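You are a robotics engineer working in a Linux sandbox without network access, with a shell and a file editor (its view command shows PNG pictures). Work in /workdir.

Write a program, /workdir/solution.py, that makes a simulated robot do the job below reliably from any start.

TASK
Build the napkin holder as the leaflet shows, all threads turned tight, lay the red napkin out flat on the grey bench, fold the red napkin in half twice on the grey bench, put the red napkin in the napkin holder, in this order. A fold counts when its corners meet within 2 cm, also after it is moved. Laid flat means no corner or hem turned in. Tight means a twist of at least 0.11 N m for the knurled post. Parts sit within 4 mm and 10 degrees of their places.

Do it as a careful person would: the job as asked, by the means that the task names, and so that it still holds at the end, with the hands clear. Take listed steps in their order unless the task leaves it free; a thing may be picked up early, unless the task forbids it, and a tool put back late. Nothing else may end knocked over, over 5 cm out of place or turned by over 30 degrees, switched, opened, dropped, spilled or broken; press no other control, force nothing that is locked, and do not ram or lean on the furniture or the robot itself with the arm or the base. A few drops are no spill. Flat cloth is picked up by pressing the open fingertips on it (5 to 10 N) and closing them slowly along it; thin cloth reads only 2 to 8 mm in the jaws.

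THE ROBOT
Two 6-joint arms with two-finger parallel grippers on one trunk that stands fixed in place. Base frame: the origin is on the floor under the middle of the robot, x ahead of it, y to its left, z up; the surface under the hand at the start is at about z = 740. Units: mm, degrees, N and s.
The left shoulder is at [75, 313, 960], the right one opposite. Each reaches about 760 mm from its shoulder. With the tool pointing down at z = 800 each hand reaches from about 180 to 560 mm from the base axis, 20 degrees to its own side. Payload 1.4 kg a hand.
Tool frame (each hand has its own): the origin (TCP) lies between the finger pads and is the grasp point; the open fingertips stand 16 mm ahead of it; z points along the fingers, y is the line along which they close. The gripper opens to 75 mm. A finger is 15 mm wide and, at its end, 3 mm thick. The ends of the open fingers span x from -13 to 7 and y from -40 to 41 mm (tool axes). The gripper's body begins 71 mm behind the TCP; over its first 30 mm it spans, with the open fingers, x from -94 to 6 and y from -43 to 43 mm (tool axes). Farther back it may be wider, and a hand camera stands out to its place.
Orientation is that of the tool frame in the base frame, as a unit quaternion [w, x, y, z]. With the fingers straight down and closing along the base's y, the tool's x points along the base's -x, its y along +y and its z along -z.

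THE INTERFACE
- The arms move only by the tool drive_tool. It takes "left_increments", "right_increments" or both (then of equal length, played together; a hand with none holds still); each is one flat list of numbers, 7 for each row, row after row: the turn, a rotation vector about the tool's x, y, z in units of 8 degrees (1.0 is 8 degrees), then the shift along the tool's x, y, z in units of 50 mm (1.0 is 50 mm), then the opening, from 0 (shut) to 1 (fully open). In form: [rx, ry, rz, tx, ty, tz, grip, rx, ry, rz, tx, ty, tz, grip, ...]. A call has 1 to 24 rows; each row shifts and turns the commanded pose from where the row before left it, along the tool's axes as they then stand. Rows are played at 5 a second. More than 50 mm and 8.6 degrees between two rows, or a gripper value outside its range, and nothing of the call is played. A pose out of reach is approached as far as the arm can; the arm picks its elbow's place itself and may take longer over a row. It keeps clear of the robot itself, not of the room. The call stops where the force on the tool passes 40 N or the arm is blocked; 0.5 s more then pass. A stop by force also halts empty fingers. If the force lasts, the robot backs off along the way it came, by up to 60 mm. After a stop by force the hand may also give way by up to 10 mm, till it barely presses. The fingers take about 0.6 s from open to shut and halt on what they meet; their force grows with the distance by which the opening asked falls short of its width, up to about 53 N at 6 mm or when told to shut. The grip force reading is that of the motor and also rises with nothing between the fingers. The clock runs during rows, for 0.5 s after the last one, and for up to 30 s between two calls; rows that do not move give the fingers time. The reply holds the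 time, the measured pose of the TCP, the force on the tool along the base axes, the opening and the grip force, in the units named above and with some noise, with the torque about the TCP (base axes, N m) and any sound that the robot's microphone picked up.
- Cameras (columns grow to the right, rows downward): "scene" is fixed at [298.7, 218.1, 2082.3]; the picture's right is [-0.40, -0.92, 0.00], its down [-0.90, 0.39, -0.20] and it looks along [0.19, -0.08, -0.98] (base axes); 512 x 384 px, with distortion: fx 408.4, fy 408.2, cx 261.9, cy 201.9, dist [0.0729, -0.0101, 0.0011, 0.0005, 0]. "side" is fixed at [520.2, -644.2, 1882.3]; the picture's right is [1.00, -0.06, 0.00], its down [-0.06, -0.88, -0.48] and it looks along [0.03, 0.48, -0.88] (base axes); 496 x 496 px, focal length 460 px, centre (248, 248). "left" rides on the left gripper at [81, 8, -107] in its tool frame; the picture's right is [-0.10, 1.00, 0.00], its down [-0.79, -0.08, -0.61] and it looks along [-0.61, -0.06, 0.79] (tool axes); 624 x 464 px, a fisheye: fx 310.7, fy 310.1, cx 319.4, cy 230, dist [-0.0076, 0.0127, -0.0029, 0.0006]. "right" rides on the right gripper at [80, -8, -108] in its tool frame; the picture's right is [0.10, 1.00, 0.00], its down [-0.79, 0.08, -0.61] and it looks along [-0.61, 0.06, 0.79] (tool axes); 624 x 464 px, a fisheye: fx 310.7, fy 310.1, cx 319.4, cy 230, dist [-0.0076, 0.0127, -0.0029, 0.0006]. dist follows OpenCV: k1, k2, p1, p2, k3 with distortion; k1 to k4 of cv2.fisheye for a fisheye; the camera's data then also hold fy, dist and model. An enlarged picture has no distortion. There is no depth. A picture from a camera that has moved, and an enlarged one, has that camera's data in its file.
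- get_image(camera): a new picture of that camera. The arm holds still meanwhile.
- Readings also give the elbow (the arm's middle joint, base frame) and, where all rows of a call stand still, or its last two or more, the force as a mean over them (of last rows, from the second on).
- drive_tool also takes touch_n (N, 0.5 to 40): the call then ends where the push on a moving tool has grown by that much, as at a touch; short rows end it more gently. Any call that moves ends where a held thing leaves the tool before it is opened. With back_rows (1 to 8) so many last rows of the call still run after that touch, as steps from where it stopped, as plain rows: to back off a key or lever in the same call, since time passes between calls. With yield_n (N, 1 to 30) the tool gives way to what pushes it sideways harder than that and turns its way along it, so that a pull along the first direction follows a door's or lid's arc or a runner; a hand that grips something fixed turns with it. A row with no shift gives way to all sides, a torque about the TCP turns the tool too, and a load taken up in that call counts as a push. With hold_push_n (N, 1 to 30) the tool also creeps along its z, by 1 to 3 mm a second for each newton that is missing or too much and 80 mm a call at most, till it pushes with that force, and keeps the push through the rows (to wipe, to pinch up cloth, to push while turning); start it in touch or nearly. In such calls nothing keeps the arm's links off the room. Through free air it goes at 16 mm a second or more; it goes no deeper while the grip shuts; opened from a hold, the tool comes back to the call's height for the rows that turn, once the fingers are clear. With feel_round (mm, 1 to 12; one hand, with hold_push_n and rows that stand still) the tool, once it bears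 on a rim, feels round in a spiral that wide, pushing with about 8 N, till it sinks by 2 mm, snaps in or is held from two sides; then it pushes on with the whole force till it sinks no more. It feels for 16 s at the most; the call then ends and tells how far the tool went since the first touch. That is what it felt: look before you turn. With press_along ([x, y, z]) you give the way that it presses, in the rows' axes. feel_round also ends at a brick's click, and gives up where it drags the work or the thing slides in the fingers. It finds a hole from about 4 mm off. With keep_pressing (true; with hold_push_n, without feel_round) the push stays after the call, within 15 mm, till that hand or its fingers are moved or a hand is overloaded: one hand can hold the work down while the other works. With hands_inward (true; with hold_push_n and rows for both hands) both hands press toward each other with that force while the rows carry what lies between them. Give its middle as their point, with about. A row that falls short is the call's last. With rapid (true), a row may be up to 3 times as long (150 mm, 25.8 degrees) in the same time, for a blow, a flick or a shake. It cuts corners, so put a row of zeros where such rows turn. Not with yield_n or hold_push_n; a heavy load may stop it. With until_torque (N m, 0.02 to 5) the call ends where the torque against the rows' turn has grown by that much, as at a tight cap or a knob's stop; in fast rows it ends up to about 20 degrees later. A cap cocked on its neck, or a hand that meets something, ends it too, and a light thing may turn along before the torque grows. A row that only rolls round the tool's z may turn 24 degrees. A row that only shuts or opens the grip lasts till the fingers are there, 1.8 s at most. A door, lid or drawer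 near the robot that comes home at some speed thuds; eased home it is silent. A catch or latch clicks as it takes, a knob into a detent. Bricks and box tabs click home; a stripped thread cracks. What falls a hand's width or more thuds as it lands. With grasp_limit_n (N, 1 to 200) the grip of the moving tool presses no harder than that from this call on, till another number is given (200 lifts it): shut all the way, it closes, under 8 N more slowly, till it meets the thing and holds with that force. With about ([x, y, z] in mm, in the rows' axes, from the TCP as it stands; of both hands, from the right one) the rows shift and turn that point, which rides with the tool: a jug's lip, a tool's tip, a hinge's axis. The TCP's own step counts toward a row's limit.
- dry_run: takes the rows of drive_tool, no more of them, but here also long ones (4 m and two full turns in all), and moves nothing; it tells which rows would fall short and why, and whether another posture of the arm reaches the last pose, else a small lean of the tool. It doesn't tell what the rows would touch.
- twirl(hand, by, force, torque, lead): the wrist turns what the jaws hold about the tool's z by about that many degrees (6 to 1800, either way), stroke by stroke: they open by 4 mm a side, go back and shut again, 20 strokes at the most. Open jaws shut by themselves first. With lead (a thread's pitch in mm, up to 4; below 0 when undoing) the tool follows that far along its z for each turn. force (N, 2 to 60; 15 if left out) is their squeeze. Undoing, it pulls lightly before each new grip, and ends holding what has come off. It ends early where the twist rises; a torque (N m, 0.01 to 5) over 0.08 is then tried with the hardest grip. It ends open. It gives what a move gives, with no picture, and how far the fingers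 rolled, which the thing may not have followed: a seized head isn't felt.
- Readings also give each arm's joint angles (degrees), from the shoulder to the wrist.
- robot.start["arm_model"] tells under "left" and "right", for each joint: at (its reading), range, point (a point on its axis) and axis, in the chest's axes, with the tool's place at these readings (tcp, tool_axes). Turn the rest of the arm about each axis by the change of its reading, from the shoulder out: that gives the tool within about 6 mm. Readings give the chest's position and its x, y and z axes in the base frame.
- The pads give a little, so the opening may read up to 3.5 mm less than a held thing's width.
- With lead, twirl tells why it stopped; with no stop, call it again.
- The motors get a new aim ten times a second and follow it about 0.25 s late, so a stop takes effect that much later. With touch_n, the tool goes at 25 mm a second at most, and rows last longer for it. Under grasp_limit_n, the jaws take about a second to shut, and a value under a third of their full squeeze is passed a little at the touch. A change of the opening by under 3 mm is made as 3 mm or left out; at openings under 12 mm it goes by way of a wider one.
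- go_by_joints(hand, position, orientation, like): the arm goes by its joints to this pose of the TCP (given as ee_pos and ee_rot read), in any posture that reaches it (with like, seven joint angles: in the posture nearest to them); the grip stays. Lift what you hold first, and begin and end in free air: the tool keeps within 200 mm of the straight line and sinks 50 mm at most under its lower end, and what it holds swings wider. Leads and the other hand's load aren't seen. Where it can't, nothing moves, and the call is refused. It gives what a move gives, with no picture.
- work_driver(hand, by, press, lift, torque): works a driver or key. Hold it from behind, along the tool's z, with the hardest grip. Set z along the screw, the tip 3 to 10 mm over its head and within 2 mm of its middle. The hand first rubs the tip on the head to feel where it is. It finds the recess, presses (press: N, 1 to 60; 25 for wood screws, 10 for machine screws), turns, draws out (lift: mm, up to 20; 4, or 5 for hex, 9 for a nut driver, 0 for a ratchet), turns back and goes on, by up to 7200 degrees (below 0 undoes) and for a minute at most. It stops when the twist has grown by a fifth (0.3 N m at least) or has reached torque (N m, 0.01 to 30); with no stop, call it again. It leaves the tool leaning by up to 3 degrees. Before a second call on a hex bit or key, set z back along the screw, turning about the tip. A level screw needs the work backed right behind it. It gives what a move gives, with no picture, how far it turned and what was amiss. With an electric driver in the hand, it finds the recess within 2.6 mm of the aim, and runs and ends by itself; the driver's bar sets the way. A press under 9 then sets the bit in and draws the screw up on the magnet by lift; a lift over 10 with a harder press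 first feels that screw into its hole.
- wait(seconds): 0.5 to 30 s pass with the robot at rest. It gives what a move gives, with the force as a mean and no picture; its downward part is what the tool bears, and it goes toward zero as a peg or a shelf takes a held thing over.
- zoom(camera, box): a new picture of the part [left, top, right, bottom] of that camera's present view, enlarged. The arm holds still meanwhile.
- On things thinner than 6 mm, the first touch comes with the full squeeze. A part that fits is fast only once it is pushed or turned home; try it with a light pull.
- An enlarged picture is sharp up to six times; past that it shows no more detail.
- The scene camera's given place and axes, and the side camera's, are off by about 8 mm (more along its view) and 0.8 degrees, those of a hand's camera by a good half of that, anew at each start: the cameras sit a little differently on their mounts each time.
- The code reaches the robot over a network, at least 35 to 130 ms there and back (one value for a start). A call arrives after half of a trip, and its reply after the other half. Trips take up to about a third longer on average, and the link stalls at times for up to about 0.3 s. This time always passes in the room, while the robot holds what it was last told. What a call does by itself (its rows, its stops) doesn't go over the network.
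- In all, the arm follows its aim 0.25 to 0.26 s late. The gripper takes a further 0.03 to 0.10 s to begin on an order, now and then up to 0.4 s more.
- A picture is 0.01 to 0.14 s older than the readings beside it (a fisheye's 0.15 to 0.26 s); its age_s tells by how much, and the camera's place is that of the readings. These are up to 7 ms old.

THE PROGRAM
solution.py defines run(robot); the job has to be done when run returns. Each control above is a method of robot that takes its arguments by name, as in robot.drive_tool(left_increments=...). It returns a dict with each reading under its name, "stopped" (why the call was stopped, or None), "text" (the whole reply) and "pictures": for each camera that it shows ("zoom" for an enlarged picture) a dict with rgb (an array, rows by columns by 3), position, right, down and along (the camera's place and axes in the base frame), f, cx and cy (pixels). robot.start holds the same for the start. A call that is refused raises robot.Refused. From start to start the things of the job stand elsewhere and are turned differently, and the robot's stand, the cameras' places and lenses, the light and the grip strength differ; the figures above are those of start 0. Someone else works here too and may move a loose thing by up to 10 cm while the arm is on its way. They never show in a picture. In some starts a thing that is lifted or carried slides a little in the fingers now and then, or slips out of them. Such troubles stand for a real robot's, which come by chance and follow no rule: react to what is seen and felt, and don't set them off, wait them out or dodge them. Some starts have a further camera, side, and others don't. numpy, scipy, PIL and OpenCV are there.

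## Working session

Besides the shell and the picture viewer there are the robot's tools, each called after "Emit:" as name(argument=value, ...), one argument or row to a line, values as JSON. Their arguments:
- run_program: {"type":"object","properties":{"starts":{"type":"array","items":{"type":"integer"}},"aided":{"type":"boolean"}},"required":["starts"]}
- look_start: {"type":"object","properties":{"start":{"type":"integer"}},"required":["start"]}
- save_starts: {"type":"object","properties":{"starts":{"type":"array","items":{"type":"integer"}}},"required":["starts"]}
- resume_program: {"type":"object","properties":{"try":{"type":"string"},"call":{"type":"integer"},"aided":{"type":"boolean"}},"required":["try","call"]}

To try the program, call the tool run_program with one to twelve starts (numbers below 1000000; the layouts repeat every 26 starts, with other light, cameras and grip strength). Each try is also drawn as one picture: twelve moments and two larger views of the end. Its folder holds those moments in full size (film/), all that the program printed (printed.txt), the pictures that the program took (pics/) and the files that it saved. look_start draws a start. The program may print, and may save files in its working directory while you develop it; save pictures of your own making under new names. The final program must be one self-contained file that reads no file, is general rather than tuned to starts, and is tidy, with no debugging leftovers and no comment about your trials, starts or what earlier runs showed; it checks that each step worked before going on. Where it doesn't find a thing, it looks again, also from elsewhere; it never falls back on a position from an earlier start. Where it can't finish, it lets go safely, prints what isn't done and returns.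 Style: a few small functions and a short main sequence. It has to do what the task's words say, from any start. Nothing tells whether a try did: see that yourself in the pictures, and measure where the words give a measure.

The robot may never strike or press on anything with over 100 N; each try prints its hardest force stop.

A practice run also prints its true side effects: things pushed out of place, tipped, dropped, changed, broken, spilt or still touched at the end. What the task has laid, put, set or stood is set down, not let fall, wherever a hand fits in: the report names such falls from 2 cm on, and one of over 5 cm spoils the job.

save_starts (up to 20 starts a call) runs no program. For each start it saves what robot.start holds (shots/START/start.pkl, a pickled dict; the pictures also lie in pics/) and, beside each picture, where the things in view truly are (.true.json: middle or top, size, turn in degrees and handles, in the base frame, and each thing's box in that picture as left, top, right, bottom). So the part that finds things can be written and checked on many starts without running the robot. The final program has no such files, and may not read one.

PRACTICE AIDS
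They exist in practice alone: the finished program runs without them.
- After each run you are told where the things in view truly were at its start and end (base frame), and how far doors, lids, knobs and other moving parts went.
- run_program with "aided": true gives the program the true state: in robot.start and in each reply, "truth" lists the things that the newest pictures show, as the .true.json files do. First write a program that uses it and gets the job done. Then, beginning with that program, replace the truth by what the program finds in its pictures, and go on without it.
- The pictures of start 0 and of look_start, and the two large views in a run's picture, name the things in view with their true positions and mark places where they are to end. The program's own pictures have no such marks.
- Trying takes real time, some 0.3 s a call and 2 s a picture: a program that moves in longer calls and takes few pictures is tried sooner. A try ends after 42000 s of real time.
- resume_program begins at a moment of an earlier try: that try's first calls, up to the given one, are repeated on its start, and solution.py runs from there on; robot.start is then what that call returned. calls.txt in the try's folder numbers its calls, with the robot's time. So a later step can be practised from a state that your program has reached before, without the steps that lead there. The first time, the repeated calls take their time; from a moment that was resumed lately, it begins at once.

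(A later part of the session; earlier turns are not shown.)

Emit:
run_program(
  starts=[52,53,56,57,58,59,61,65,66,68,71,77],
  aided=true,
)

```text
start 52: the program ran to its end; ended at 3912 s after 2254 calls; force stops 0; side effects: none; picture: runs/167_start52/film.png
truly, at the start (base frame, mm): napkin holder middle [537.0, -248.0, 752.0], turned -5.0 degrees; name plate middle [352.0, 384.0, 769.0], turned -74.0 degrees; wire rail middle [519.0, 466.0, 778.0], turned -74.0 degrees; knurled post middle [588.0, 343.0, 751.0], turned -77.0 degrees; wire rail middle [538.0, 399.0, 778.0], turned -74.0 degrees; knurled post middle [347.0, 472.0, 757.0], turned 119.0 degrees; red napkin middle [464.0, 161.0, 760.0], its own corners [[499.0, 186.0, 740.0], [564.0, 106.0, 744.0], [428.0, 88.0, 741.0], [367.0, 278.0, 741.0]], 23% lying open; grey bench top [648.0, 80.0, 740.0], turned -90.0 degrees; napkin holder top [537.0, -248.0, 752.0], turned -5.0 degrees; rail board middle [476.0, 418.0, 755.0], turned -74.0 degrees
truly, at the end (base frame, mm): napkin holder middle [449.0, -296.0, 752.0], turned 0.0 degrees; name plate middle [449.0, -425.0, 772.0], turned 0.0 degrees; wire rail middle [319.0, -296.0, 781.0], turned -180.0 degrees; knurled post middle [388.0, -166.0, 780.0], turned 78.0 degrees; wire rail middle [579.0, -295.0, 782.0], turned -180.0 degrees; knurled post middle [508.0, -165.0, 780.0], turned 14.0 degrees; red napkin middle [487.0, 67.0, 741.0], its own corners [[299.0, 252.0, 742.0], [655.0, 239.0, 760.0], [673.0, -116.0, 745.0], [303.0, -125.0, 741.0]], 98% lying open; grey bench top [648.0, 80.0, 740.0], turned -90.0 degrees; napkin holder top [449.0, -296.0, 752.0], turned 0.0 degrees; rail board middle [474.0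, 418.0, 755.0], turned -74.0 degrees; teal t-shirt middle [882.0, 250.0, 781.0], its own corners (two of the hem, then the upper outer ends) [[838.0, 114.0, 742.0], [863.0, 250.0, 741.0], [959.0, 164.0, 743.0], [803.0, 180.0, 741.0]], the middle of its top edge [891.0, 389.0, 749.0], 13% lying open
drag BUILT16 1:23 r 2:39 r 3:56 r 4:67 r 5:72 i* 6:72 i* 7:72 H 8:97 FLAT42/115 9:97 F 10:(6,7) b1,1,2 w 12:(21,29) b15,20,29 [the corners of the first fol] 14:(21,29) u 15:80 r 16:75 H 17:99 FLAT59/80 18:99 F 19:(1,14) b0,1,-0 w 21:(12,20) b10,8,7 T 23:(11,19) b11,7,5 F 24:<20> e19 STOW 25:<37> e38 R [the hands cannot reach the n] 26:<37> e38 R [the hands cannot reach the n] 27:<37> e38 R [the hands cannot reach the n] 28:<37> e38 R [the hands cannot reach the n] 29:<37> e38 R [the hands cannot reach the n] 30:<37> r* 31:(34,36) r 32:35 r 33:81 r 34:81 H 35:99 s 36:100 s 37:99 s 38:98 s 39:99 H 40:99 s 41:99 s 42:97 s 43:97 s 44:98 r 45:82 r 46:70 H 47:98 s 48:100 s 49:98 s 50:99 s 51:96 H 52:97 s 53:99 s 54:98 s 55:98 s 56:98 r 57:82 r 58:68 i* 59:68 H 60:97 s 61:99 s 62:99 s 63:99 s 64:99 H 65:97 s 66:97 s 67:98 s 68:97 s 69:97 s 70:98 H 71:98 s 72:99 s 73:98 s 74:98 s 75:98 H 76:96 s 77:97 s 78:97 s 79:98 s 80:98 r 81:75 r 82:73 r 83:77 i* 84:76 H 85:97 s 86:99 s 87:99 s STOPPED END | 145min

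start 53: the program ran to its end; ended at 3588 s after 2339 calls; force stops 6, the hardest at 52 N; side effects: none; picture: runs/167_start53/film.png
truly, at the start (base frame, mm): napkin holder middle [490.0, -264.0, 752.0], turned 151.0 degrees; name plate middle [290.0, 413.0, 769.0], turned -98.0 degrees; wire rail middle [476.0, 424.0, 778.0], turned -98.0 degrees; knurled post middle [364.0, 348.0, 760.0], turned -4.0 degrees; wire rail middle [467.0, 354.0, 778.0], turned -98.0 degrees; knurled post middle [311.0, 574.0, 751.0], turned -22.0 degrees; red napkin middle [478.0, 102.0, 761.0], its own corners [[535.0, 163.0, 741.0], [587.0, 61.0, 757.0], [469.0, 2.0, 741.0], [337.0, 195.0, 741.0]], 28% lying open; grey bench top [598.0, 30.0, 740.0], turned -90.0 degrees; napkin holder top [490.0, -264.0, 752.0], turned 151.0 degrees; rail board middle [417.0, 396.0, 755.0], turned -98.0 degrees
truly, at the end (base frame, mm): napkin holder middle [436.0, -289.0, 752.0], turned 97.0 degrees; name plate middle [565.0, -272.0, 772.0], turned -83.0 degrees; wire rail middle [453.0, -418.0, 782.0], turned -83.0 degrees; knurled post middle [299.0, -246.0, 780.0], turned -87.0 degrees; wire rail middle [419.0, -160.0, 782.0], turned -83.0 degrees; knurled post middle [315.0, -365.0, 780.0], turned -46.0 degrees; red napkin middle [551.0, 38.0, 749.0], its own corners [[570.0, -118.0, 741.0], [413.0, 58.0, 741.0], [521.0, 284.0, 746.0], [519.0, -39.0, 742.0]], 34% lying open; grey bench top [598.0, 30.0, 740.0], turned -90.0 degrees; napkin holder top [436.0, -289.0, 752.0], turned 97.0 degrees; rail board middle [423.0, 389.0, 755.0], turned -91.0 degrees; teal t-shirt middle [832.0, 200.0, 781.0], its own corners (two of the hem, then the upper outer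 ends) [[788.0, 64.0, 742.0], [813.0, 200.0, 741.0], [909.0, 114.0, 743.0], [753.0, 130.0, 741.0]], the middle of its top edge [841.0, 339.0, 749.0], 13% lying open; leaflet middle [850.0, -280.0, 873.0], turned -98.0 degrees
drag [a rail does not snap in] [a rail does not snap in] [a rail does not snap in] BUILT25 1:28 r 2:32 r 3:24 r 4:42 r 5:31 r 6:39 r 7:39 r 8:72 H 9:96 s 10:98 FLAT61/80 11:98 F 12:(1,6) b-2,-0,-1 w 14:(1,7) b-2,6,0 T 16:(2,8) b-1,3,0 F 17:<37> e64 [the corners of the second fo] 18:<37> u 19:43 r 20:78 H 21:99 FLAT85/115 22:99 F 23:(2,5) b0,-0,-0 w 25:(7,12) b8,9,5 T 27:(7,12) b8,5,5 F 28:<15> e25 R [a pinch did not take] 29:<13> e19 drag STOW [a pinch did not take] 30:<12> e19 STOW [a pinch did not take] 31:<13> e19 STOW [a pinch did not take] 32:<13> e19 STOW [a pinch did not take] 33:<12> drag 34:<12> r 35:19 r 36:19 r 37:37 r 38:56 r 39:65 r 40:73 r 41:72 H 42:98 FLAT121/80 43:98 F 44:(5,12) b-1,0,-1 w 46:(9,14) b4,5,-0 T 48:(9,13) b5,4,-1 F 49:<30> e30 R 50:<19> e21 R 51:<17> e15 STOW 52:<27> e28 R [the hands cannot reach the n] 53:<27> e27 R [the hands cannot reach the n] 54:<27> e27 R [the hands cannot reach the n] 55:<27> e27 R [the hands cannot reach the n] 56:<27> e28 R [the hands cannot reach the n] 57:<27> r* 58:28 r STOPPED END | 148min

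start 56: the program ran to its end; ended at 937 s after 802 calls; force stops 0; side effects: none; picture: runs/167_start56/film.png
truly, at the start (base frame, mm): napkin holder middle [493.0, -431.0, 752.0], turned -65.0 degrees; name plate middle [315.0, 323.0, 769.0], turned -82.0 degrees; wire rail middle [492.0, 382.0, 778.0], turned -82.0 degrees; knurled post middle [305.0, 249.0, 757.0], turned -168.0 degrees; wire rail middle [501.0, 313.0, 778.0], turned -82.0 degrees; knurled post middle [445.0, 208.0, 751.0], turned -136.0 degrees; red napkin middle [421.0, -10.0, 756.0], its own corners [[456.0, 13.0, 741.0], [494.0, -91.0, 741.0], [396.0, -113.0, 741.0], [346.0, 128.0, 741.0]], 27% lying open; grey bench top [598.0, -70.0, 740.0], turned -90.0 degrees; napkin holder top [493.0, -431.0, 752.0], turned -65.0 degrees; rail board middle [442.0, 340.0, 755.0], turned -82.0 degrees
truly, at the end (base frame, mm): napkin holder middle [386.0, -424.0, 752.0], turned -37.0 degrees; name plate middle [315.0, 323.0, 769.0], turned -82.0 degrees; wire rail middle [492.0, 382.0, 778.0], turned -82.0 degrees; knurled post middle [7.0, 160.0, 57.0], turned -70.0 degrees; wire rail middle [501.0, 313.0, 778.0], turned -82.0 degrees; knurled post middle [418.0, -284.0, 780.0], turned 73.0 degrees; red napkin middle [421.0, -10.0, 756.0], its own corners [[456.0, 13.0, 741.0], [494.0, -91.0, 741.0], [396.0, -113.0, 741.0], [346.0, 128.0, 741.0]], 27% lying open; grey bench top [598.0, -70.0, 740.0], turned -90.0 degrees; napkin holder top [386.0, -424.0, 752.0], turned -37.0 degrees; rail board middle [442.0, 340.0, 755.0], turned -82.0 degrees
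drag [a post is not where it was] [a post is nowhere to be seen] [a post is nowhere to be seen] [a post is nowhere to be seen] [a post is nowhere to be seen] [a post is nowhere to be seen] [a post is nowhere to be seen] [a post is nowhere to be seen] [a post is nowhere to be seen] [a post is nowhere to be seen] [a post is nowhere to be seen] [a post is nowhere to be seen] END | 25min

start 57: the program ran to its end; ended at 1171 s after 836 calls; force stops 1, the hardest at 40 N; side effects: none; picture: runs/167_start57/film.png
truly, at the start (base frame, mm): napkin holder middle [574.0, -336.0, 752.0], turned 9.0 degrees; name plate middle [350.0, 416.0, 769.0], turned -91.0 degrees; wire rail middle [534.0, 447.0, 778.0], turned -91.0 degrees; knurled post middle [640.0, 336.0, 757.0], turned -41.0 degrees; wire rail middle [533.0, 377.0, 778.0], turned -91.0 degrees; knurled post middle [488.0, 532.0, 751.0], turned -94.0 degrees; red napkin middle [533.0, 66.0, 758.0], its own corners [[567.0, 91.0, 741.0], [633.0, 8.0, 751.0], [538.0, -43.0, 741.0], [408.0, 171.0, 741.0]], 26% lying open; grey bench top [698.0, 30.0, 740.0], turned -90.0 degrees; napkin holder top [574.0, -336.0, 752.0], turned 9.0 degrees; rail board middle [478.0, 413.0, 755.0], turned -91.0 degrees
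truly, at the end (base frame, mm): napkin holder middle [497.0, -241.0, 752.0], turned -4.0 degrees; name plate middle [488.0, -370.0, 772.0], turned -4.0 degrees; wire rail middle [367.0, -232.0, 782.0], turned 176.0 degrees; knurled post middle [566.0, -115.0, 780.0], turned -121.0 degrees; wire rail middle [627.0, -250.0, 782.0], turned -4.0 degrees; knurled post middle [446.0, -107.0, 780.0], turned -100.0 degrees; red napkin middle [507.0, -254.0, 757.0], its own corners [[584.0, -183.0, 754.0], [616.0, -190.0, 764.0], [612.0, -184.0, 766.0], [578.0, -178.0, 754.0]], 26% lying open; grey bench top [698.0, 30.0, 740.0], turned -90.0 degrees; napkin holder top [497.0, -241.0, 752.0], turned -4.0 degrees; rail board middle [473.0, 410.0, 755.0], turned -92.0 degrees
drag BUILT16 1:26 r 2:76 H 3:98 FLAT25/80 4:98 F 5:(5,5) b1,1,-1 w 7:(5,8) b5,5,1 T 9:(5,7) b6,5,2 F 10:<10> e11 drag STOW 11:<41> e17 DONE43 END | 43min

start 58: the program ran to its end; ended at 1278 s after 849 calls; force stops 2, the hardest at 50 N; side effects: none; picture: runs/167_start58/film.png
truly, at the start (base frame, mm): napkin holder middle [403.0, -390.0, 752.0], turned -173.0 degrees; name plate middle [292.0, 275.0, 769.0], turned -68.0 degrees; wire rail middle [449.0, 375.0, 778.0], turned -68.0 degrees; knurled post middle [372.0, 245.0, 760.0], turned -41.0 degrees; wire rail middle [475.0, 310.0, 778.0], turned -68.0 degrees; knurled post middle [231.0, 359.0, 751.0], turned 111.0 degrees; red napkin middle [383.0, 43.0, 759.0], its own corners [[432.0, 77.0, 740.0], [462.0, -41.0, 752.0], [358.0, -62.0, 741.0], [289.0, 183.0, 741.0]], 24% lying open; grey bench top [548.0, -70.0, 740.0], turned -90.0 degrees; napkin holder top [403.0, -390.0, 752.0], turned -173.0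 degrees; rail board middle [411.0, 322.0, 755.0], turned -68.0 degrees; leaflet middle [720.0, -414.0, 873.0], turned -88.0 degrees
truly, at the end (base frame, mm): napkin holder middle [421.0, -311.0, 752.0], turned -169.0 degrees; name plate middle [396.0, -183.0, 772.0], turned -169.0 degrees; wire rail middle [549.0, -285.0, 782.0], turned 11.0 degrees; knurled post middle [506.0, -426.0, 780.0], turned -159.0 degrees; wire rail middle [294.0, -336.0, 782.0], turned 11.0 degrees; knurled post middle [388.0, -450.0, 780.0], turned 173.0 degrees; red napkin middle [448.0, -304.0, 755.0], its own corners [[547.0, -383.0, 756.0], [547.0, -382.0, 753.0], [537.0, -383.0, 753.0], [543.0, -386.0, 756.0]], 26% lying open; grey bench top [548.0, -70.0, 740.0], turned -90.0 degrees; napkin holder top [421.0, -311.0, 752.0], turned -169.0 degrees; rail board middle [410.0, 320.0, 755.0], turned -68.0 degrees
drag BUILT18 1:24 r 2:74 H 3:85 s 4:91 s 5:99 FLAT27/115 6:99 F 7:(2,5) b0,0,-0 w 9:(9,10) b7,10,8 T 11:(7,11) b6,10,8 F 12:<12> e16 drag STOW 13:<10> e18 DONE45 END | 45min

start 59: the program ran to its end; ended at 1210 s after 788 calls; force stops 1, the hardest at 40 N; side effects: none; picture: runs/167_start59/film.png
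truly, at the start (base frame, mm): napkin holder middle [378.0, -262.0, 752.0], turned -8.0 degrees; name plate middle [306.0, 424.0, 769.0], turned -99.0 degrees; wire rail middle [492.0, 428.0, 778.0], turned -99.0 degrees; knurled post middle [431.0, 280.0, 751.0], turned 63.0 degrees; wire rail middle [480.0, 359.0, 778.0], turned -99.0 degrees; knurled post middle [402.0, 241.0, 751.0], turned -81.0 degrees; red napkin middle [360.0, 31.0, 759.0], its own corners [[412.0, 88.0, 740.0], [462.0, -13.0, 747.0], [355.0, -49.0, 741.0], [248.0, 133.0, 741.0]], 26% lying open; grey bench top [548.0, 30.0, 740.0], turned -90.0 degrees; napkin holder top [378.0, -262.0, 752.0], turned -8.0 degrees; rail board middle [432.0, 402.0, 755.0], turned -99.0 degrees
truly, at the end (base frame, mm): napkin holder middle [373.0, -300.0, 752.0], turned -1.0 degrees; name plate middle [371.0, -430.0, 772.0], turned -1.0 degrees; wire rail middle [243.0, -297.0, 782.0], turned 179.0 degrees; knurled post middle [436.0, -171.0, 780.0], turned -86.0 degrees; wire rail middle [503.0, -302.0, 782.0], turned -1.0 degrees; knurled post middle [316.0, -169.0, 780.0], turned -150.0 degrees; red napkin middle [392.0, -309.0, 755.0], its own corners [[488.0, -226.0, 753.0], [492.0, -229.0, 756.0], [488.0, -228.0, 767.0], [478.0, -226.0, 753.0]], 26% lying open; grey bench top [548.0, 30.0, 740.0], turned -90.0 degrees; napkin holder top [373.0, -300.0, 752.0], turned -1.0 degrees; rail board middle [434.0, 396.0, 755.0], turned -96.0 degrees
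drag BUILT17 1:26 r 2:61 H 3:92 i* 4:92 s 5:96 FLAT26/80 6:96 F 7:(5,7) b-0,1,-2 w 9:(9,9) b6,8,3 T 11:(8,8) b6,9,2 F 12:<16> e13 STOW 13:<17> e14 DONE43 END | 43min

start 61: the program ran to its end; ended at 3596 s after 2204 calls; force stops 3, the hardest at 40 N; side effects: none; picture: runs/167_start61/film.png
truly, at the start (base frame, mm): napkin holder middle [418.0, -387.0, 752.0], turned 17.0 degrees; name plate middle [310.0, 366.0, 769.0], turned -106.0 degrees; wire rail middle [496.0, 350.0, 778.0], turned -106.0 degrees; knurled post middle [395.0, 349.0, 760.0], turned 24.0 degrees; wire rail middle [477.0, 283.0, 778.0], turned -106.0 degrees; knurled post middle [515.0, 385.0, 758.0], turned 97.0 degrees; red napkin middle [368.0, 50.0, 757.0], its own corners [[406.0, 94.0, 740.0], [479.0, 15.0, 749.0], [350.0, -19.0, 741.0], [227.0, 154.0, 742.0]], 30% lying open; grey bench top [548.0, -20.0, 740.0], turned -90.0 degrees; napkin holder top [418.0, -387.0, 752.0], turned 17.0 degrees; rail board middle [433.0, 331.0, 755.0], turned -106.0 degrees
truly, at the end (base frame, mm): napkin holder middle [370.0, -383.0, 752.0], turned 1.0 degrees; name plate middle [373.0, -513.0, 772.0], turned 1.0 degrees; wire rail middle [240.0, -385.0, 782.0], turned -179.0 degrees; knurled post middle [308.0, -254.0, 780.0], turned -171.0 degrees; wire rail middle [502.0, -380.0, 782.0], turned 1.0 degrees; knurled post middle [428.0, -251.0, 780.0], turned -8.0 degrees; red napkin middle [557.0, 21.0, 749.0], its own corners [[552.0, -89.0, 758.0], [558.0, -97.0, 749.0], [479.0, 220.0, 742.0], [371.0, -6.0, 741.0]], 43% lying open; grey bench top [548.0, -20.0, 740.0], turned -90.0 degrees; napkin holder top [370.0, -383.0, 752.0], turned 1.0 degrees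; rail board middle [430.0, 330.0, 755.0], turned -106.0 degrees; teal t-shirt middle [782.0, 150.0, 781.0], its own corners (two of the hem, then the upper outer ends) [[738.0, 14.0, 742.0], [763.0, 150.0, 741.0], [859.0, 64.0, 743.0], [703.0, 80.0, 741.0]], the middle of its top edge [791.0, 289.0, 749.0], 13% lying open; leaflet middle [750.0, -365.0, 873.0], turned -98.0 degrees
drag BUILT20 1:30 r 2:67 r 3:74 H 4:97 s 5:96 FLAT32/80 6:96 F 7:(4,6) b1,2,-1 w 9:(5,11) b9,12,11 T 11:(5,11) b9,12,10 F 12:<18> e11 drag STOW 13:<23> e34 R [the hands cannot reach the n] 14:<23> e34 R [the hands cannot reach the n] 15:<23> e34 R [the hands cannot reach the n] 16:<23> e34 R [the hands cannot reach the n] 17:<23> e34 R [the hands cannot reach the n] 18:<23> r* 19:16 drag 20:16 r 21:15 r 22:14 r 23:(35,43) r 24:26 r 25:54 H 26:94 s 27:96 FLAT81/115 28:96 F 29:(2,4) b-1,1,1 w 31:(11,15) b9,10,12 T 33:(11,15) b8,10,12 F 34:<21> e17 STOW 35:<34> e36 R [the hands cannot reach the n] 36:<34> e36 R [the hands cannot reach the n] 37:<34> e36 R [the hands cannot reach the n] 38:<34> e36 R [the hands cannot reach the n] 39:<34> e36 R [the hands cannot reach the n] 40:<34> r* 41:28 r 42:31 r 43:58 r [a pinch did not take] 44:57 r 45:46 r 46:47 r 47:52 r 48:67 r 49:73 H 50:88 s 51:88 s 52:87 s 53:95 s 54:97 FLAT127/80 55:97 F 56:(5,5) b-0,-3,1 w 58:(7,13) b4,10,3 T 60:(7,12) b3,11,3 F 61:<22> e44 [the corners of the second fo] 62:<22> u 63:(24,44) r 64:(12,23) r STOPPED END | 148min

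start 65: the program ran to its end; ended at 692 s after 462 calls; force stops 0; side effects: none; picture: runs/167_start65/film.png
truly, at the start (base frame, mm): napkin holder middle [520.0, -267.0, 752.0], turned 100.0 degrees; name plate middle [360.0, 339.0, 769.0], turned -75.0 degrees; wire rail middle [527.0, 421.0, 778.0], turned -75.0 degrees; knurled post middle [559.0, 469.0, 758.0], turned 120.0 degrees; wire rail middle [545.0, 354.0, 778.0], turned -75.0 degrees; knurled post middle [415.0, 379.0, 760.0], turned 112.0 degrees; red napkin middle [511.0, 86.0, 758.0], its own corners [[548.0, 121.0, 741.0], [614.0, 32.0, 744.0], [482.0, 15.0, 741.0], [401.0, 209.0, 741.0]], 28% lying open; grey bench top [648.0, 30.0, 740.0], turned -90.0 degrees; napkin holder top [520.0, -267.0, 752.0], turned 100.0 degrees; rail board middle [483.0, 373.0, 755.0], turned -75.0 degrees
truly, at the end (base frame, mm): napkin holder middle [467.0, -361.0, 752.0], turned 102.0 degrees; name plate middle [364.0, 324.0, 769.0], turned -71.0 degrees; wire rail middle [526.0, 414.0, 778.0], turned -71.0 degrees; knurled post middle [352.0, -447.0, 780.0], turned -104.0 degrees; wire rail middle [549.0, 348.0, 778.0], turned -71.0 degrees; knurled post middle [416.0, 369.0, 760.0], turned 133.0 degrees; red napkin middle [511.0, 86.0, 758.0], its own corners [[548.0, 121.0, 741.0], [614.0, 32.0, 744.0], [482.0, 15.0, 741.0], [401.0, 209.0, 741.0]], 28% lying open; grey bench top [648.0, 30.0, 740.0], turned -90.0 degrees; napkin holder top [467.0, -361.0, 752.0], turned 102.0 degrees; rail board middle [486.0, 363.0, 755.0], turned -71.0 degrees
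drag [the left hand missed a post] [the left hand missed a post] [the left hand missed a post] [the left hand missed a post] [the left hand missed a post] [the left hand missed a post] [the left hand missed a post] [the left hand missed a post] [the left hand missed a post] [the left hand missed a post] [the left hand missed a post] END | 15min

start 66: the program ran to its end; ended at 1616 s after 1361 calls; force stops 0; side effects: none; picture: runs/167_start66/film.png
truly, at the start (base frame, mm): napkin holder middle [437.0, -298.0, 752.0], turned -122.0 degrees; name plate middle [284.0, 411.0, 769.0], turned -92.0 degrees; wire rail middle [468.0, 439.0, 778.0], turned -92.0 degrees; knurled post middle [289.0, 495.0, 757.0], turned 114.0 degrees; wire rail middle [466.0, 369.0, 778.0], turned -92.0 degrees; knurled post middle [457.0, 323.0, 757.0], turned -28.0 degrees; red napkin middle [434.0, 101.0, 759.0], its own corners [[484.0, 131.0, 740.0], [519.0, 39.0, 755.0], [391.0, 11.0, 741.0], [346.0, 251.0, 741.0]], 30% lying open; grey bench top [598.0, 30.0, 740.0], turned -90.0 degrees; napkin holder top [437.0, -298.0, 752.0], turned -122.0 degrees; rail board middle [412.0, 406.0, 755.0], turned -92.0 degrees
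truly, at the end (base frame, mm): napkin holder middle [370.0, -300.0, 752.0], turned -121.0 degrees; name plate middle [255.0, -238.0, 778.0], turned -122.0 degrees; wire rail middle [437.0, -189.0, 782.0], turned -121.0 degrees; knurled post middle [512.0, -316.0, 780.0], turned 11.0 degrees; wire rail middle [303.0, -411.0, 782.0], turned -121.0 degrees; knurled post middle [450.0, -419.0, 780.0], turned 12.0 degrees; red napkin middle [434.0, 101.0, 758.0], its own corners [[484.0, 131.0, 740.0], [519.0, 39.0, 754.0], [391.0, 11.0, 741.0], [346.0, 252.0, 741.0]], 30% lying open; grey bench top [598.0, 30.0, 740.0], turned -90.0 degrees; napkin holder top [370.0, -300.0, 752.0], turned -121.0 degrees; rail board middle [407.0, 405.0, 755.0], turned -93.0 degrees
drag [a rail has shifted in the ri] [a name plate does not go int] [a name plate slipped out of ] [no hand can get at a name pl] [a name plate is nowhere to b] [no hand can get at a name pl] [no hand can get at a name pl] [a name plate is not where it] [no hand can get at a name pl] [no hand can get at a name pl] [a name plate is not where it] [no hand can get at a name pl] END | 37min

start 68: the program ran to its end; ended at 3609 s after 2355 calls; force stops 0; side effects: none; picture: runs/167_start68/film.png
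truly, at the start (base frame, mm): napkin holder middle [538.0, -457.0, 752.0], turned 99.0 degrees; name plate middle [363.0, 298.0, 769.0], turned -88.0 degrees; wire rail middle [544.0, 339.0, 778.0], turned -88.0 degrees; knurled post middle [608.0, 300.0, 760.0], turned -59.0 degrees; wire rail middle [546.0, 269.0, 778.0], turned -88.0 degrees; knurled post middle [441.0, 125.0, 751.0], turned -63.0 degrees; red napkin middle [543.0, -75.0, 758.0], its own corners [[575.0, -11.0, 741.0], [653.0, -103.0, 745.0], [507.0, -134.0, 741.0], [419.0, 35.0, 741.0]], 32% lying open; grey bench top [698.0, -120.0, 740.0], turned -90.0 degrees; napkin holder top [538.0, -457.0, 752.0], turned 99.0 degrees; rail board middle [490.0, 302.0, 755.0], turned -88.0 degrees
truly, at the end (base frame, mm): napkin holder middle [486.0, -461.0, 752.0], turned 108.0 degrees; name plate middle [611.0, -421.0, 772.0], turned -72.0 degrees; wire rail middle [527.0, -585.0, 782.0], turned 108.0 degrees; knurled post middle [344.0, -444.0, 780.0], turned -81.0 degrees; wire rail middle [446.0, -337.0, 782.0], turned -72.0 degrees; knurled post middle [381.0, -558.0, 780.0], turned 77.0 degrees; red napkin middle [630.0, 69.0, 748.0], its own corners [[735.0, -101.0, 741.0], [628.0, 241.0, 758.0], [607.0, 249.0, 750.0], [574.0, -106.0, 748.0]], 34% lying open; grey bench top [698.0, -120.0, 740.0], turned -90.0 degrees; napkin holder top [486.0, -461.0, 752.0], turned 108.0 degrees; rail board middle [484.0, 298.0, 755.0], turned -87.0 degrees; teal t-shirt middle [932.0, 50.0, 781.0], its own corners (two of the hem, then the upper outer ends) [[888.0, -86.0, 742.0], [913.0, 50.0, 741.0], [1009.0, -36.0, 743.0], [853.0, -20.0, 741.0]], the middle of its top edge [941.0, 189.0, 749.0],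 13% lying open; leaflet middle [923.0, -470.0, 873.0], turned -83.0 degrees
drag BUILT15 1:32 r 2:31 r 3:51 r 4:66 H 5:98 FLAT30/115 6:98 F 7:(1,2) b0,1,0 w 9:(5,6) b6,6,5 T 11:(6,7) b5,4,6 F [the hands cannot reach the n] 12:(6,7) b5,3,6 F [the hands cannot reach the n] 13:(6,7) b5,4,6 F [the hands cannot reach the n] 14:(6,7) b5,3,6 F [the hands cannot reach the n] 15:(6,7) b5,3,6 F [the hands cannot reach the n] 16:(6,7) r 17:43 r 18:67 r 19:71 H 20:97 FLAT54/80 21:97 F 22:(4,4) b0,0,1 w 24:(10,20) b3,6,15 T 26:(10,19) b5,4,14 F [the hands cannot reach the n] 27:(10,19) b4,4,14 F [the hands cannot reach the n] 28:(10,19) b4,4,14 F [the hands cannot reach the n] 29:(10,19) b4,4,14 F [the hands cannot reach the n] 30:(10,19) b4,4,14 F [the hands cannot reach the n] 31:(10,19) r 32:55 r 33:76 H 34:97 FLAT69/115 35:97 F 36:(4,4) b-1,-0,0 w 38:(7,9) b8,8,3 T 40:(7,9) b5,2,2 F [the hands cannot reach the n] 41:(7,9) b5,3,3 F [the hands cannot reach the n] 42:(7,9) b5,2,3 F [the hands cannot reach the n] 43:(7,9) b5,2,2 F [the hands cannot reach the n] 44:(7,9) b5,2,3 F [the hands cannot reach the n] 45:(7,9) r 46:39 r 47:34 r 48:36 r 49:39 r 50:35 r 51:25 r* 52:36 r 53:43 r 54:62 r 55:53 r 56:57 r 57:57 r 58:70 r 59:74 i* 60:74 H 61:98 s 62:99 s 63:99 H 64:89 r 65:65 r 66:73 H 67:99 r 68:75 i* 69:75 i* 70:75 H 71:94 i* 72:95 s 73:97 FLAT136/80 74:97 F 75:(4,7) b2,1,0 w 77:(3,16) b10,9,2 T 79:(2,16) b9,7,2 F [the hands cannot reach the n] 80:(2,16) b9,6,2 F [the hands cannot reach the n] 81:(2,16) b9,6,2 F [the hands cannot reach the n] 82:(2,16) b9,7,2 F [the hands cannot reach the n] 83:(2,16) b9,6,2 F [the hands cannot reach the n] 84:(2,16) r STOPPED END | 146min

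start 71: the program ran to its end; ended at 2488 s after 1531 calls; force stops 1, the hardest at 40 N; side effects: none; picture: runs/167_start71/film.png
truly, at the start (base frame, mm): napkin holder middle [399.0, -265.0, 752.0], turned 2.0 degrees; name plate middle [217.0, 411.0, 769.0], turned -84.0 degrees; wire rail middle [395.0, 465.0, 778.0], turned -84.0 degrees; knurled post middle [298.0, 352.0, 760.0], turned -40.0 degrees; wire rail middle [403.0, 395.0, 778.0], turned -84.0 degrees; knurled post middle [180.0, 363.0, 751.0], turned 176.0 degrees; red napkin middle [383.0, 66.0, 758.0], its own corners [[417.0, 91.0, 741.0], [483.0, 8.0, 751.0], [388.0, -43.0, 741.0], [258.0, 171.0, 741.0]], 26% lying open; grey bench top [548.0, 30.0, 740.0], turned -90.0 degrees; napkin holder top [399.0, -265.0, 752.0], turned 2.0 degrees; rail board middle [344.0, 424.0, 755.0], turned -84.0 degrees
truly, at the end (base frame, mm): napkin holder middle [395.0, -259.0, 752.0], turned 2.0 degrees; name plate middle [402.0, -389.0, 772.0], turned 2.0 degrees; wire rail middle [266.0, -265.0, 782.0], turned -177.0 degrees; knurled post middle [330.0, -132.0, 780.0], turned -7.0 degrees; wire rail middle [525.0, -254.0, 782.0], turned 2.0 degrees; knurled post middle [450.0, -127.0, 780.0], turned 8.0 degrees; red napkin middle [418.0, -265.0, 756.0], its own corners [[513.0, -180.0, 758.0], [516.0, -183.0, 753.0], [506.0, -172.0, 753.0], [495.0, -176.0, 753.0]], 26% lying open; grey bench top [548.0, 30.0, 740.0], turned -90.0 degrees; napkin holder top [395.0, -259.0, 752.0], turned 2.0 degrees; rail board middle [348.0, 418.0, 755.0], turned -79.0 degrees
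[no hand can get at a post] [the left hand missed a post] [no hand can get at a post] BUILT18 1:26 r 2:80 H 3:97 FLAT25/80 4:97 F 5:(5,6) b1,-1,-0 w 7:(8,14) b12,10,3 T 9:(7,13) b12,10,3 F [a pinch did not take] 10:(4,11) b2,4,1 [the corners of the first fol] 11:(4,11) r 12:39 r 13:24 r 14:26 r 15:22 r 16:21 r 17:31 r 18:26 r 19:32 r 20:26 r 21:26 r 22:22 r 23:67 r 24:78 H 25:91 s 26:95 s 27:99 FLAT105/115 28:99 F 29:(2,4) b0,1,-1 w 31:(12,16) b10,10,8 T 33:(12,16) b10,8,7 F 34:<16> e11 STOW 35:<22> e19 DONE116 END | 116min

start 77: the program ran to its end; ended at 1429 s after 944 calls; force stops 1, the hardest at 40 N; side effects: none; picture: runs/167_start77/film.png
truly, at the start (base frame, mm): napkin holder middle [522.0, -330.0, 752.0], turned 104.0 degrees; name plate middle [371.0, 409.0, 769.0], turned -93.0 degrees; wire rail middle [555.0, 436.0, 778.0], turned -93.0 degrees; knurled post middle [398.0, 469.0, 760.0], turned -95.0 degrees; wire rail middle [552.0, 366.0, 778.0], turned -93.0 degrees; knurled post middle [517.0, 316.0, 757.0], turned -33.0 degrees; red napkin middle [513.0, 93.0, 760.0], its own corners [[560.0, 121.0, 740.0], [586.0, 7.0, 745.0], [486.0, 6.0, 741.0], [432.0, 248.0, 741.0]], 25% lying open; grey bench top [698.0, 30.0, 740.0], turned -90.0 degrees; napkin holder top [522.0, -330.0, 752.0], turned 104.0 degrees; rail board middle [499.0, 403.0, 755.0], turned -93.0 degrees
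truly, at the end (base frame, mm): napkin holder middle [440.0, -210.0, 752.0], turned 80.0 degrees; name plate middle [568.0, -232.0, 772.0], turned -100.0 degrees; wire rail middle [419.0, -338.0, 782.0], turned -99.0 degrees; knurled post middle [322.0, -129.0, 780.0], turned -64.0 degrees; wire rail middle [462.0, -80.0, 782.0], turned -100.0 degrees; knurled post middle [302.0, -248.0, 780.0], turned -177.0 degrees; red napkin middle [455.0, -220.0, 755.0], its own corners [[563.0, -148.0, 753.0], [560.0, -146.0, 753.0], [557.0, -154.0, 762.0], [548.0, -149.0, 753.0]], 26% lying open; grey bench top [698.0, 30.0, 740.0], turned -90.0 degrees; napkin holder top [440.0, -210.0, 752.0], turned 80.0 degrees; rail board middle [493.0, 399.0, 755.0], turned -94.0 degrees
drag BUILT16 1:26 r 2:50 r 3:64 H 4:74 i* 5:74 s 6:68 r 7:75 i* 8:75 H 9:98 FLAT41/80 10:98 F 11:(3,7) b-0,-0,-1 w 13:(3,7) b0,1,-1 w 15:(15,18) b14,18,8 T 17:(14,16) b11,17,7 F 18:<14> e16 drag STOW 19:<15> e11 DONE57 END | 57min
```

```bash
cd /workdir && ./st.sh 167
```

```text
00:44
52: drag BUILT16 1:23 r 2:39 r 3:56 r 4:67 r 5:72 i* 6:72 i* 7:72 H 8:97 FLAT42/115 9:97 F 10:(6,7) b1,1,2 w 12:(21,29) b15,20,29 [the corners of the first fol] 14:(21,29) u 15:80 r 16:75 H 17:99 FLAT59/80 18:99 F 19:(1,14) b0,1,-0 w 21:(12,20) b10,8,7 T 23:(11,19) b11,7,5 F 24:<20> e19 STOW 25:<37> e38 R [the hands cannot reach the n] 26:<37> e38 R [the hands cannot reach the n] 27:<37> e38 R [the hands cannot reach the n] 28:<37> e38 R [the hands cannot reach the n] 29:<37> e38 R [the hands cannot reach the n] 30:<37> r* 31:(34,36) r 32:35 r 33:81 r 34:81 H 35:99 s 36:100 s 37:99 s 38:98 s 39:99 H 40:99 s 41:99 s 42:97 s 43:97 s 44:98 r 45:82 r 46:70 H 47:98 s 48:100 s 49:98 s 50:99 s 51:96 H 52:97 s 53:99 s 54:98 s 55:98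 s 56:98 r 57:82 r 58:68 i* 59:68 H 60:97 s 61:99 s 62:99 s 63:99 s 64:99 H 65:97 s 66:97 s 67:98 s 68:97 s 69:97 s 70:98 H 71:98 s 72:99 s 73:98 s 74:98 s 75:98 H 76:96 s 77:97 s 78:97 s 79:98 s 80:98 r 81:75 r 82:73 r 83:77 i* 84:76 H 85:97 s 86:99 s 87:99 s STOPPED END | 145min
53: drag [a rail does not snap in] [a rail does not snap in] [a rail does not snap in] BUILT25 1:28 r 2:32 r 3:24 r 4:42 r 5:31 r 6:39 r 7:39 r 8:72 H 9:96 s 10:98 FLAT61/80 11:98 F 12:(1,6) b-2,-0,-1 w 14:(1,7) b-2,6,0 T 16:(2,8) b-1,3,0 F 17:<37> e64 [the corners of the second fo] 18:<37> u 19:43 r 20:78 H 21:99 FLAT85/115 22:99 F 23:(2,5) b0,-0,-0 w 25:(7,12) b8,9,5 T 27:(7,12) b8,5,5 F 28:<15> e25 R [a pinch did not take] 29:<13> e19 drag STOW [a pinch did not take] 30:<12> e19 STOW [a pinch did not take] 31:<13> e19 STOW [a pinch did not take] 32:<13> e19 STOW [a pinch did not take] 33:<12> drag 34:<12> r 35:19 r 36:19 r 37:37 r 38:56 r 39:65 r 40:73 r 41:72 H 42:98 FLAT121/80 43:98 F 44:(5,12) b-1,0,-1 w 46:(9,14) b4,5,-0 T 48:(9,13) b5,4,-1 F 49:<30> e30 R 50:<19> e21 R 51:<17> e15 STOW 52:<27> e28 R [the hands cannot reach the n] 53:<27> e27 R [the hands cannot reach the n] 54:<27> e27 R [the hands cannot reach the n] 55:<27> e27 R [the hands cannot reach the n] 56:<27> e28 R [the hands cannot reach the n] 57:<27> r* 58:28 r STOPPED END | 148min
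56: drag [a post is not where it was] [a post is nowhere to be seen] [a post is nowhere to be seen] [a post is nowhere to be seen] [a post is nowhere to be seen] [a post is nowhere to be seen] [a post is nowhere to be seen] [a post is nowhere to be seen] [a post is nowhere to be seen] [a post is nowhere to be seen] [a post is nowhere to be seen] [a post is nowhere to be seen] END | 25min
57: drag BUILT16 1:26 r 2:76 H 3:98 FLAT25/80 4:98 F 5:(5,5) b1,1,-1 w 7:(5,8) b5,5,1 T 9:(5,7) b6,5,2 F 10:<10> e11 drag STOW 11:<41> e17 DONE43 END | 43min
58: drag BUILT18 1:24 r 2:74 H 3:85 s 4:91 s 5:99 FLAT27/115 6:99 F 7:(2,5) b0,0,-0 w 9:(9,10) b7,10,8 T 11:(7,11) b6,10,8 F 12:<12> e16 drag STOW 13:<10> e18 DONE45 END | 45min
59: drag BUILT17 1:26 r 2:61 H 3:92 i* 4:92 s 5:96 FLAT26/80 6:96 F 7:(5,7) b-0,1,-2 w 9:(9,9) b6,8,3 T 11:(8,8) b6,9,2 F 12:<16> e13 STOW 13:<17> e14 DONE43 END | 43min
61: drag BUILT20 1:30 r 2:67 r 3:74 H 4:97 s 5:96 FLAT32/80 6:96 F 7:(4,6) b1,2,-1 w 9:(5,11) b9,12,11 T 11:(5,11) b9,12,10 F 12:<18> e11 drag STOW 13:<23> e34 R [the hands cannot reach the n] 14:<23> e34 R [the hands cannot reach the n] 15:<23> e34 R [the hands cannot reach the n] 16:<23> e34 R [the hands cannot reach the n] 17:<23> e34 R [the hands cannot reach the n] 18:<23> r* 19:16 drag 20:16 r 21:15 r 22:14 r 23:(35,43) r 24:26 r 25:54 H 26:94 s 27:96 FLAT81/115 28:96 F 29:(2,4) b-1,1,1 w 31:(11,15) b9,10,12 T 33:(11,15) b8,10,12 F 34:<21> e17 STOW 35:<34> e36 R [the hands cannot reach the n] 36:<34> e36 R [the hands cannot reach the n] 37:<34> e36 R [the hands cannot reach the n] 38:<34> e36 R [the hands cannot reach the n] 39:<34> e36 R [the hands cannot reach the n] 40:<34> r* 41:28 r 42:31 r 43:58 r [a pinch did not take] 44:57 r 45:46 r 46:47 r 47:52 r 48:67 r 49:73 H 50:88 s 51:88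 s 52:87 s 53:95 s 54:97 FLAT127/80 55:97 F 56:(5,5) b-0,-3,1 w 58:(7,13) b4,10,3 T 60:(7,12) b3,11,3 F 61:<22> e44 [the corners of the second fo] 62:<22> u 63:(24,44) r 64:(12,23) r STOPPED END | 148min
65: drag [the left hand missed a post] [the left hand missed a post] [the left hand missed a post] [the left hand missed a post] [the left hand missed a post] [the left hand missed a post] [the left hand missed a post] [the left hand missed a post] [the left hand missed a post] [the left hand missed a post] [the left hand missed a post] END | 15min
66: drag [a rail has shifted in the ri] [a name plate does not go int] [a name plate slipped out of ] [no hand can get at a name pl] [a name plate is nowhere to b] [no hand can get at a name pl] [no hand can get at a name pl] [a name plate is not where it] [no hand can get at a name pl] [no hand can get at a name pl] [a name plate is not where it] [no hand can get at a name pl] END | 37min
68: drag BUILT15 1:32 r 2:31 r 3:51 r 4:66 H 5:98 FLAT30/115 6:98 F 7:(1,2) b0,1,0 w 9:(5,6) b6,6,5 T 11:(6,7) b5,4,6 F [the hands cannot reach the n] 12:(6,7) b5,3,6 F [the hands cannot reach the n] 13:(6,7) b5,4,6 F [the hands cannot reach the n] 14:(6,7) b5,3,6 F [the hands cannot reach the n] 15:(6,7) b5,3,6 F [the hands cannot reach the n] 16:(6,7) r 17:43 r 18:67 r 19:71 H 20:97 FLAT54/80 21:97 F 22:(4,4) b0,0,1 w 24:(10,20) b3,6,15 T 26:(10,19) b5,4,14 F [the hands cannot reach the n] 27:(10,19) b4,4,14 F [the hands cannot reach the n] 28:(10,19) b4,4,14 F [the hands cannot reach the n] 29:(10,19) b4,4,14 F [the hands cannot reach the n] 30:(10,19) b4,4,14 F [the hands cannot reach the n] 31:(10,19) r 32:55 r 33:76 H 34:97 FLAT69/115 35:97 F 36:(4,4) b-1,-0,0 w 38:(7,9) b8,8,3 T 40:(7,9) b5,2,2 F [the hands cannot reach the n] 41:(7,9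) b5,3,3 F [the hands cannot reach the n] 42:(7,9) b5,2,3 F [the hands cannot reach the n] 43:(7,9) b5,2,2 F [the hands cannot reach the n] 44:(7,9) b5,2,3 F [the hands cannot reach the n] 45:(7,9) r 46:39 r 47:34 r 48:36 r 49:39 r 50:35 r 51:25 r* 52:36 r 53:43 r 54:62 r 55:53 r 56:57 r 57:57 r 58:70 r 59:74 i* 60:74 H 61:98 s 62:99 s 63:99 H 64:89 r 65:65 r 66:73 H 67:99 r 68:75 i* 69:75 i* 70:75 H 71:94 i* 72:95 s 73:97 FLAT136/80 74:97 F 75:(4,7) b2,1,0 w 77:(3,16) b10,9,2 T 79:(2,16) b9,7,2 F [the hands cannot reach the n] 80:(2,16) b9,6,2 F [the hands cannot reach the n] 81:(2,16) b9,6,2 F [the hands cannot reach the n] 82:(2,16) b9,7,2 F [the hands cannot reach the n] 83:(2,16) b9,6,2 F [the hands cannot reach the n] 84:(2,16) r STOPPED END | 146min
71: [no hand can get at a post] [the left hand missed a post] [no hand can get at a post] BUILT18 1:26 r 2:80 H 3:97 FLAT25/80 4:97 F 5:(5,6) b1,-1,-0 w 7:(8,14) b12,10,3 T 9:(7,13) b12,10,3 F [a pinch did not take] 10:(4,11) b2,4,1 [the corners of the first fol] 11:(4,11) r 12:39 r 13:24 r 14:26 r 15:22 r 16:21 r 17:31 r 18:26 r 19:32 r 20:26 r 21:26 r 22:22 r 23:67 r 24:78 H 25:91 s 26:95 s 27:99 FLAT105/115 28:99 F 29:(2,4) b0,1,-1 w 31:(12,16) b10,10,8 T 33:(12,16) b10,8,7 F 34:<16> e11 STOW 35:<22> e19 DONE116 END | 116min
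77: drag BUILT16 1:26 r 2:50 r 3:64 H 4:74 i* 5:74 s 6:68 r 7:75 i* 8:75 H 9:98 FLAT41/80 10:98 F 11:(3,7) b-0,-0,-1 w 13:(3,7) b0,1,-1 w 15:(15,18) b14,18,8 T 17:(14,16) b11,17,7 F 18:<14> e16 drag STOW 19:<15> e11 DONE57 END | 57min
```

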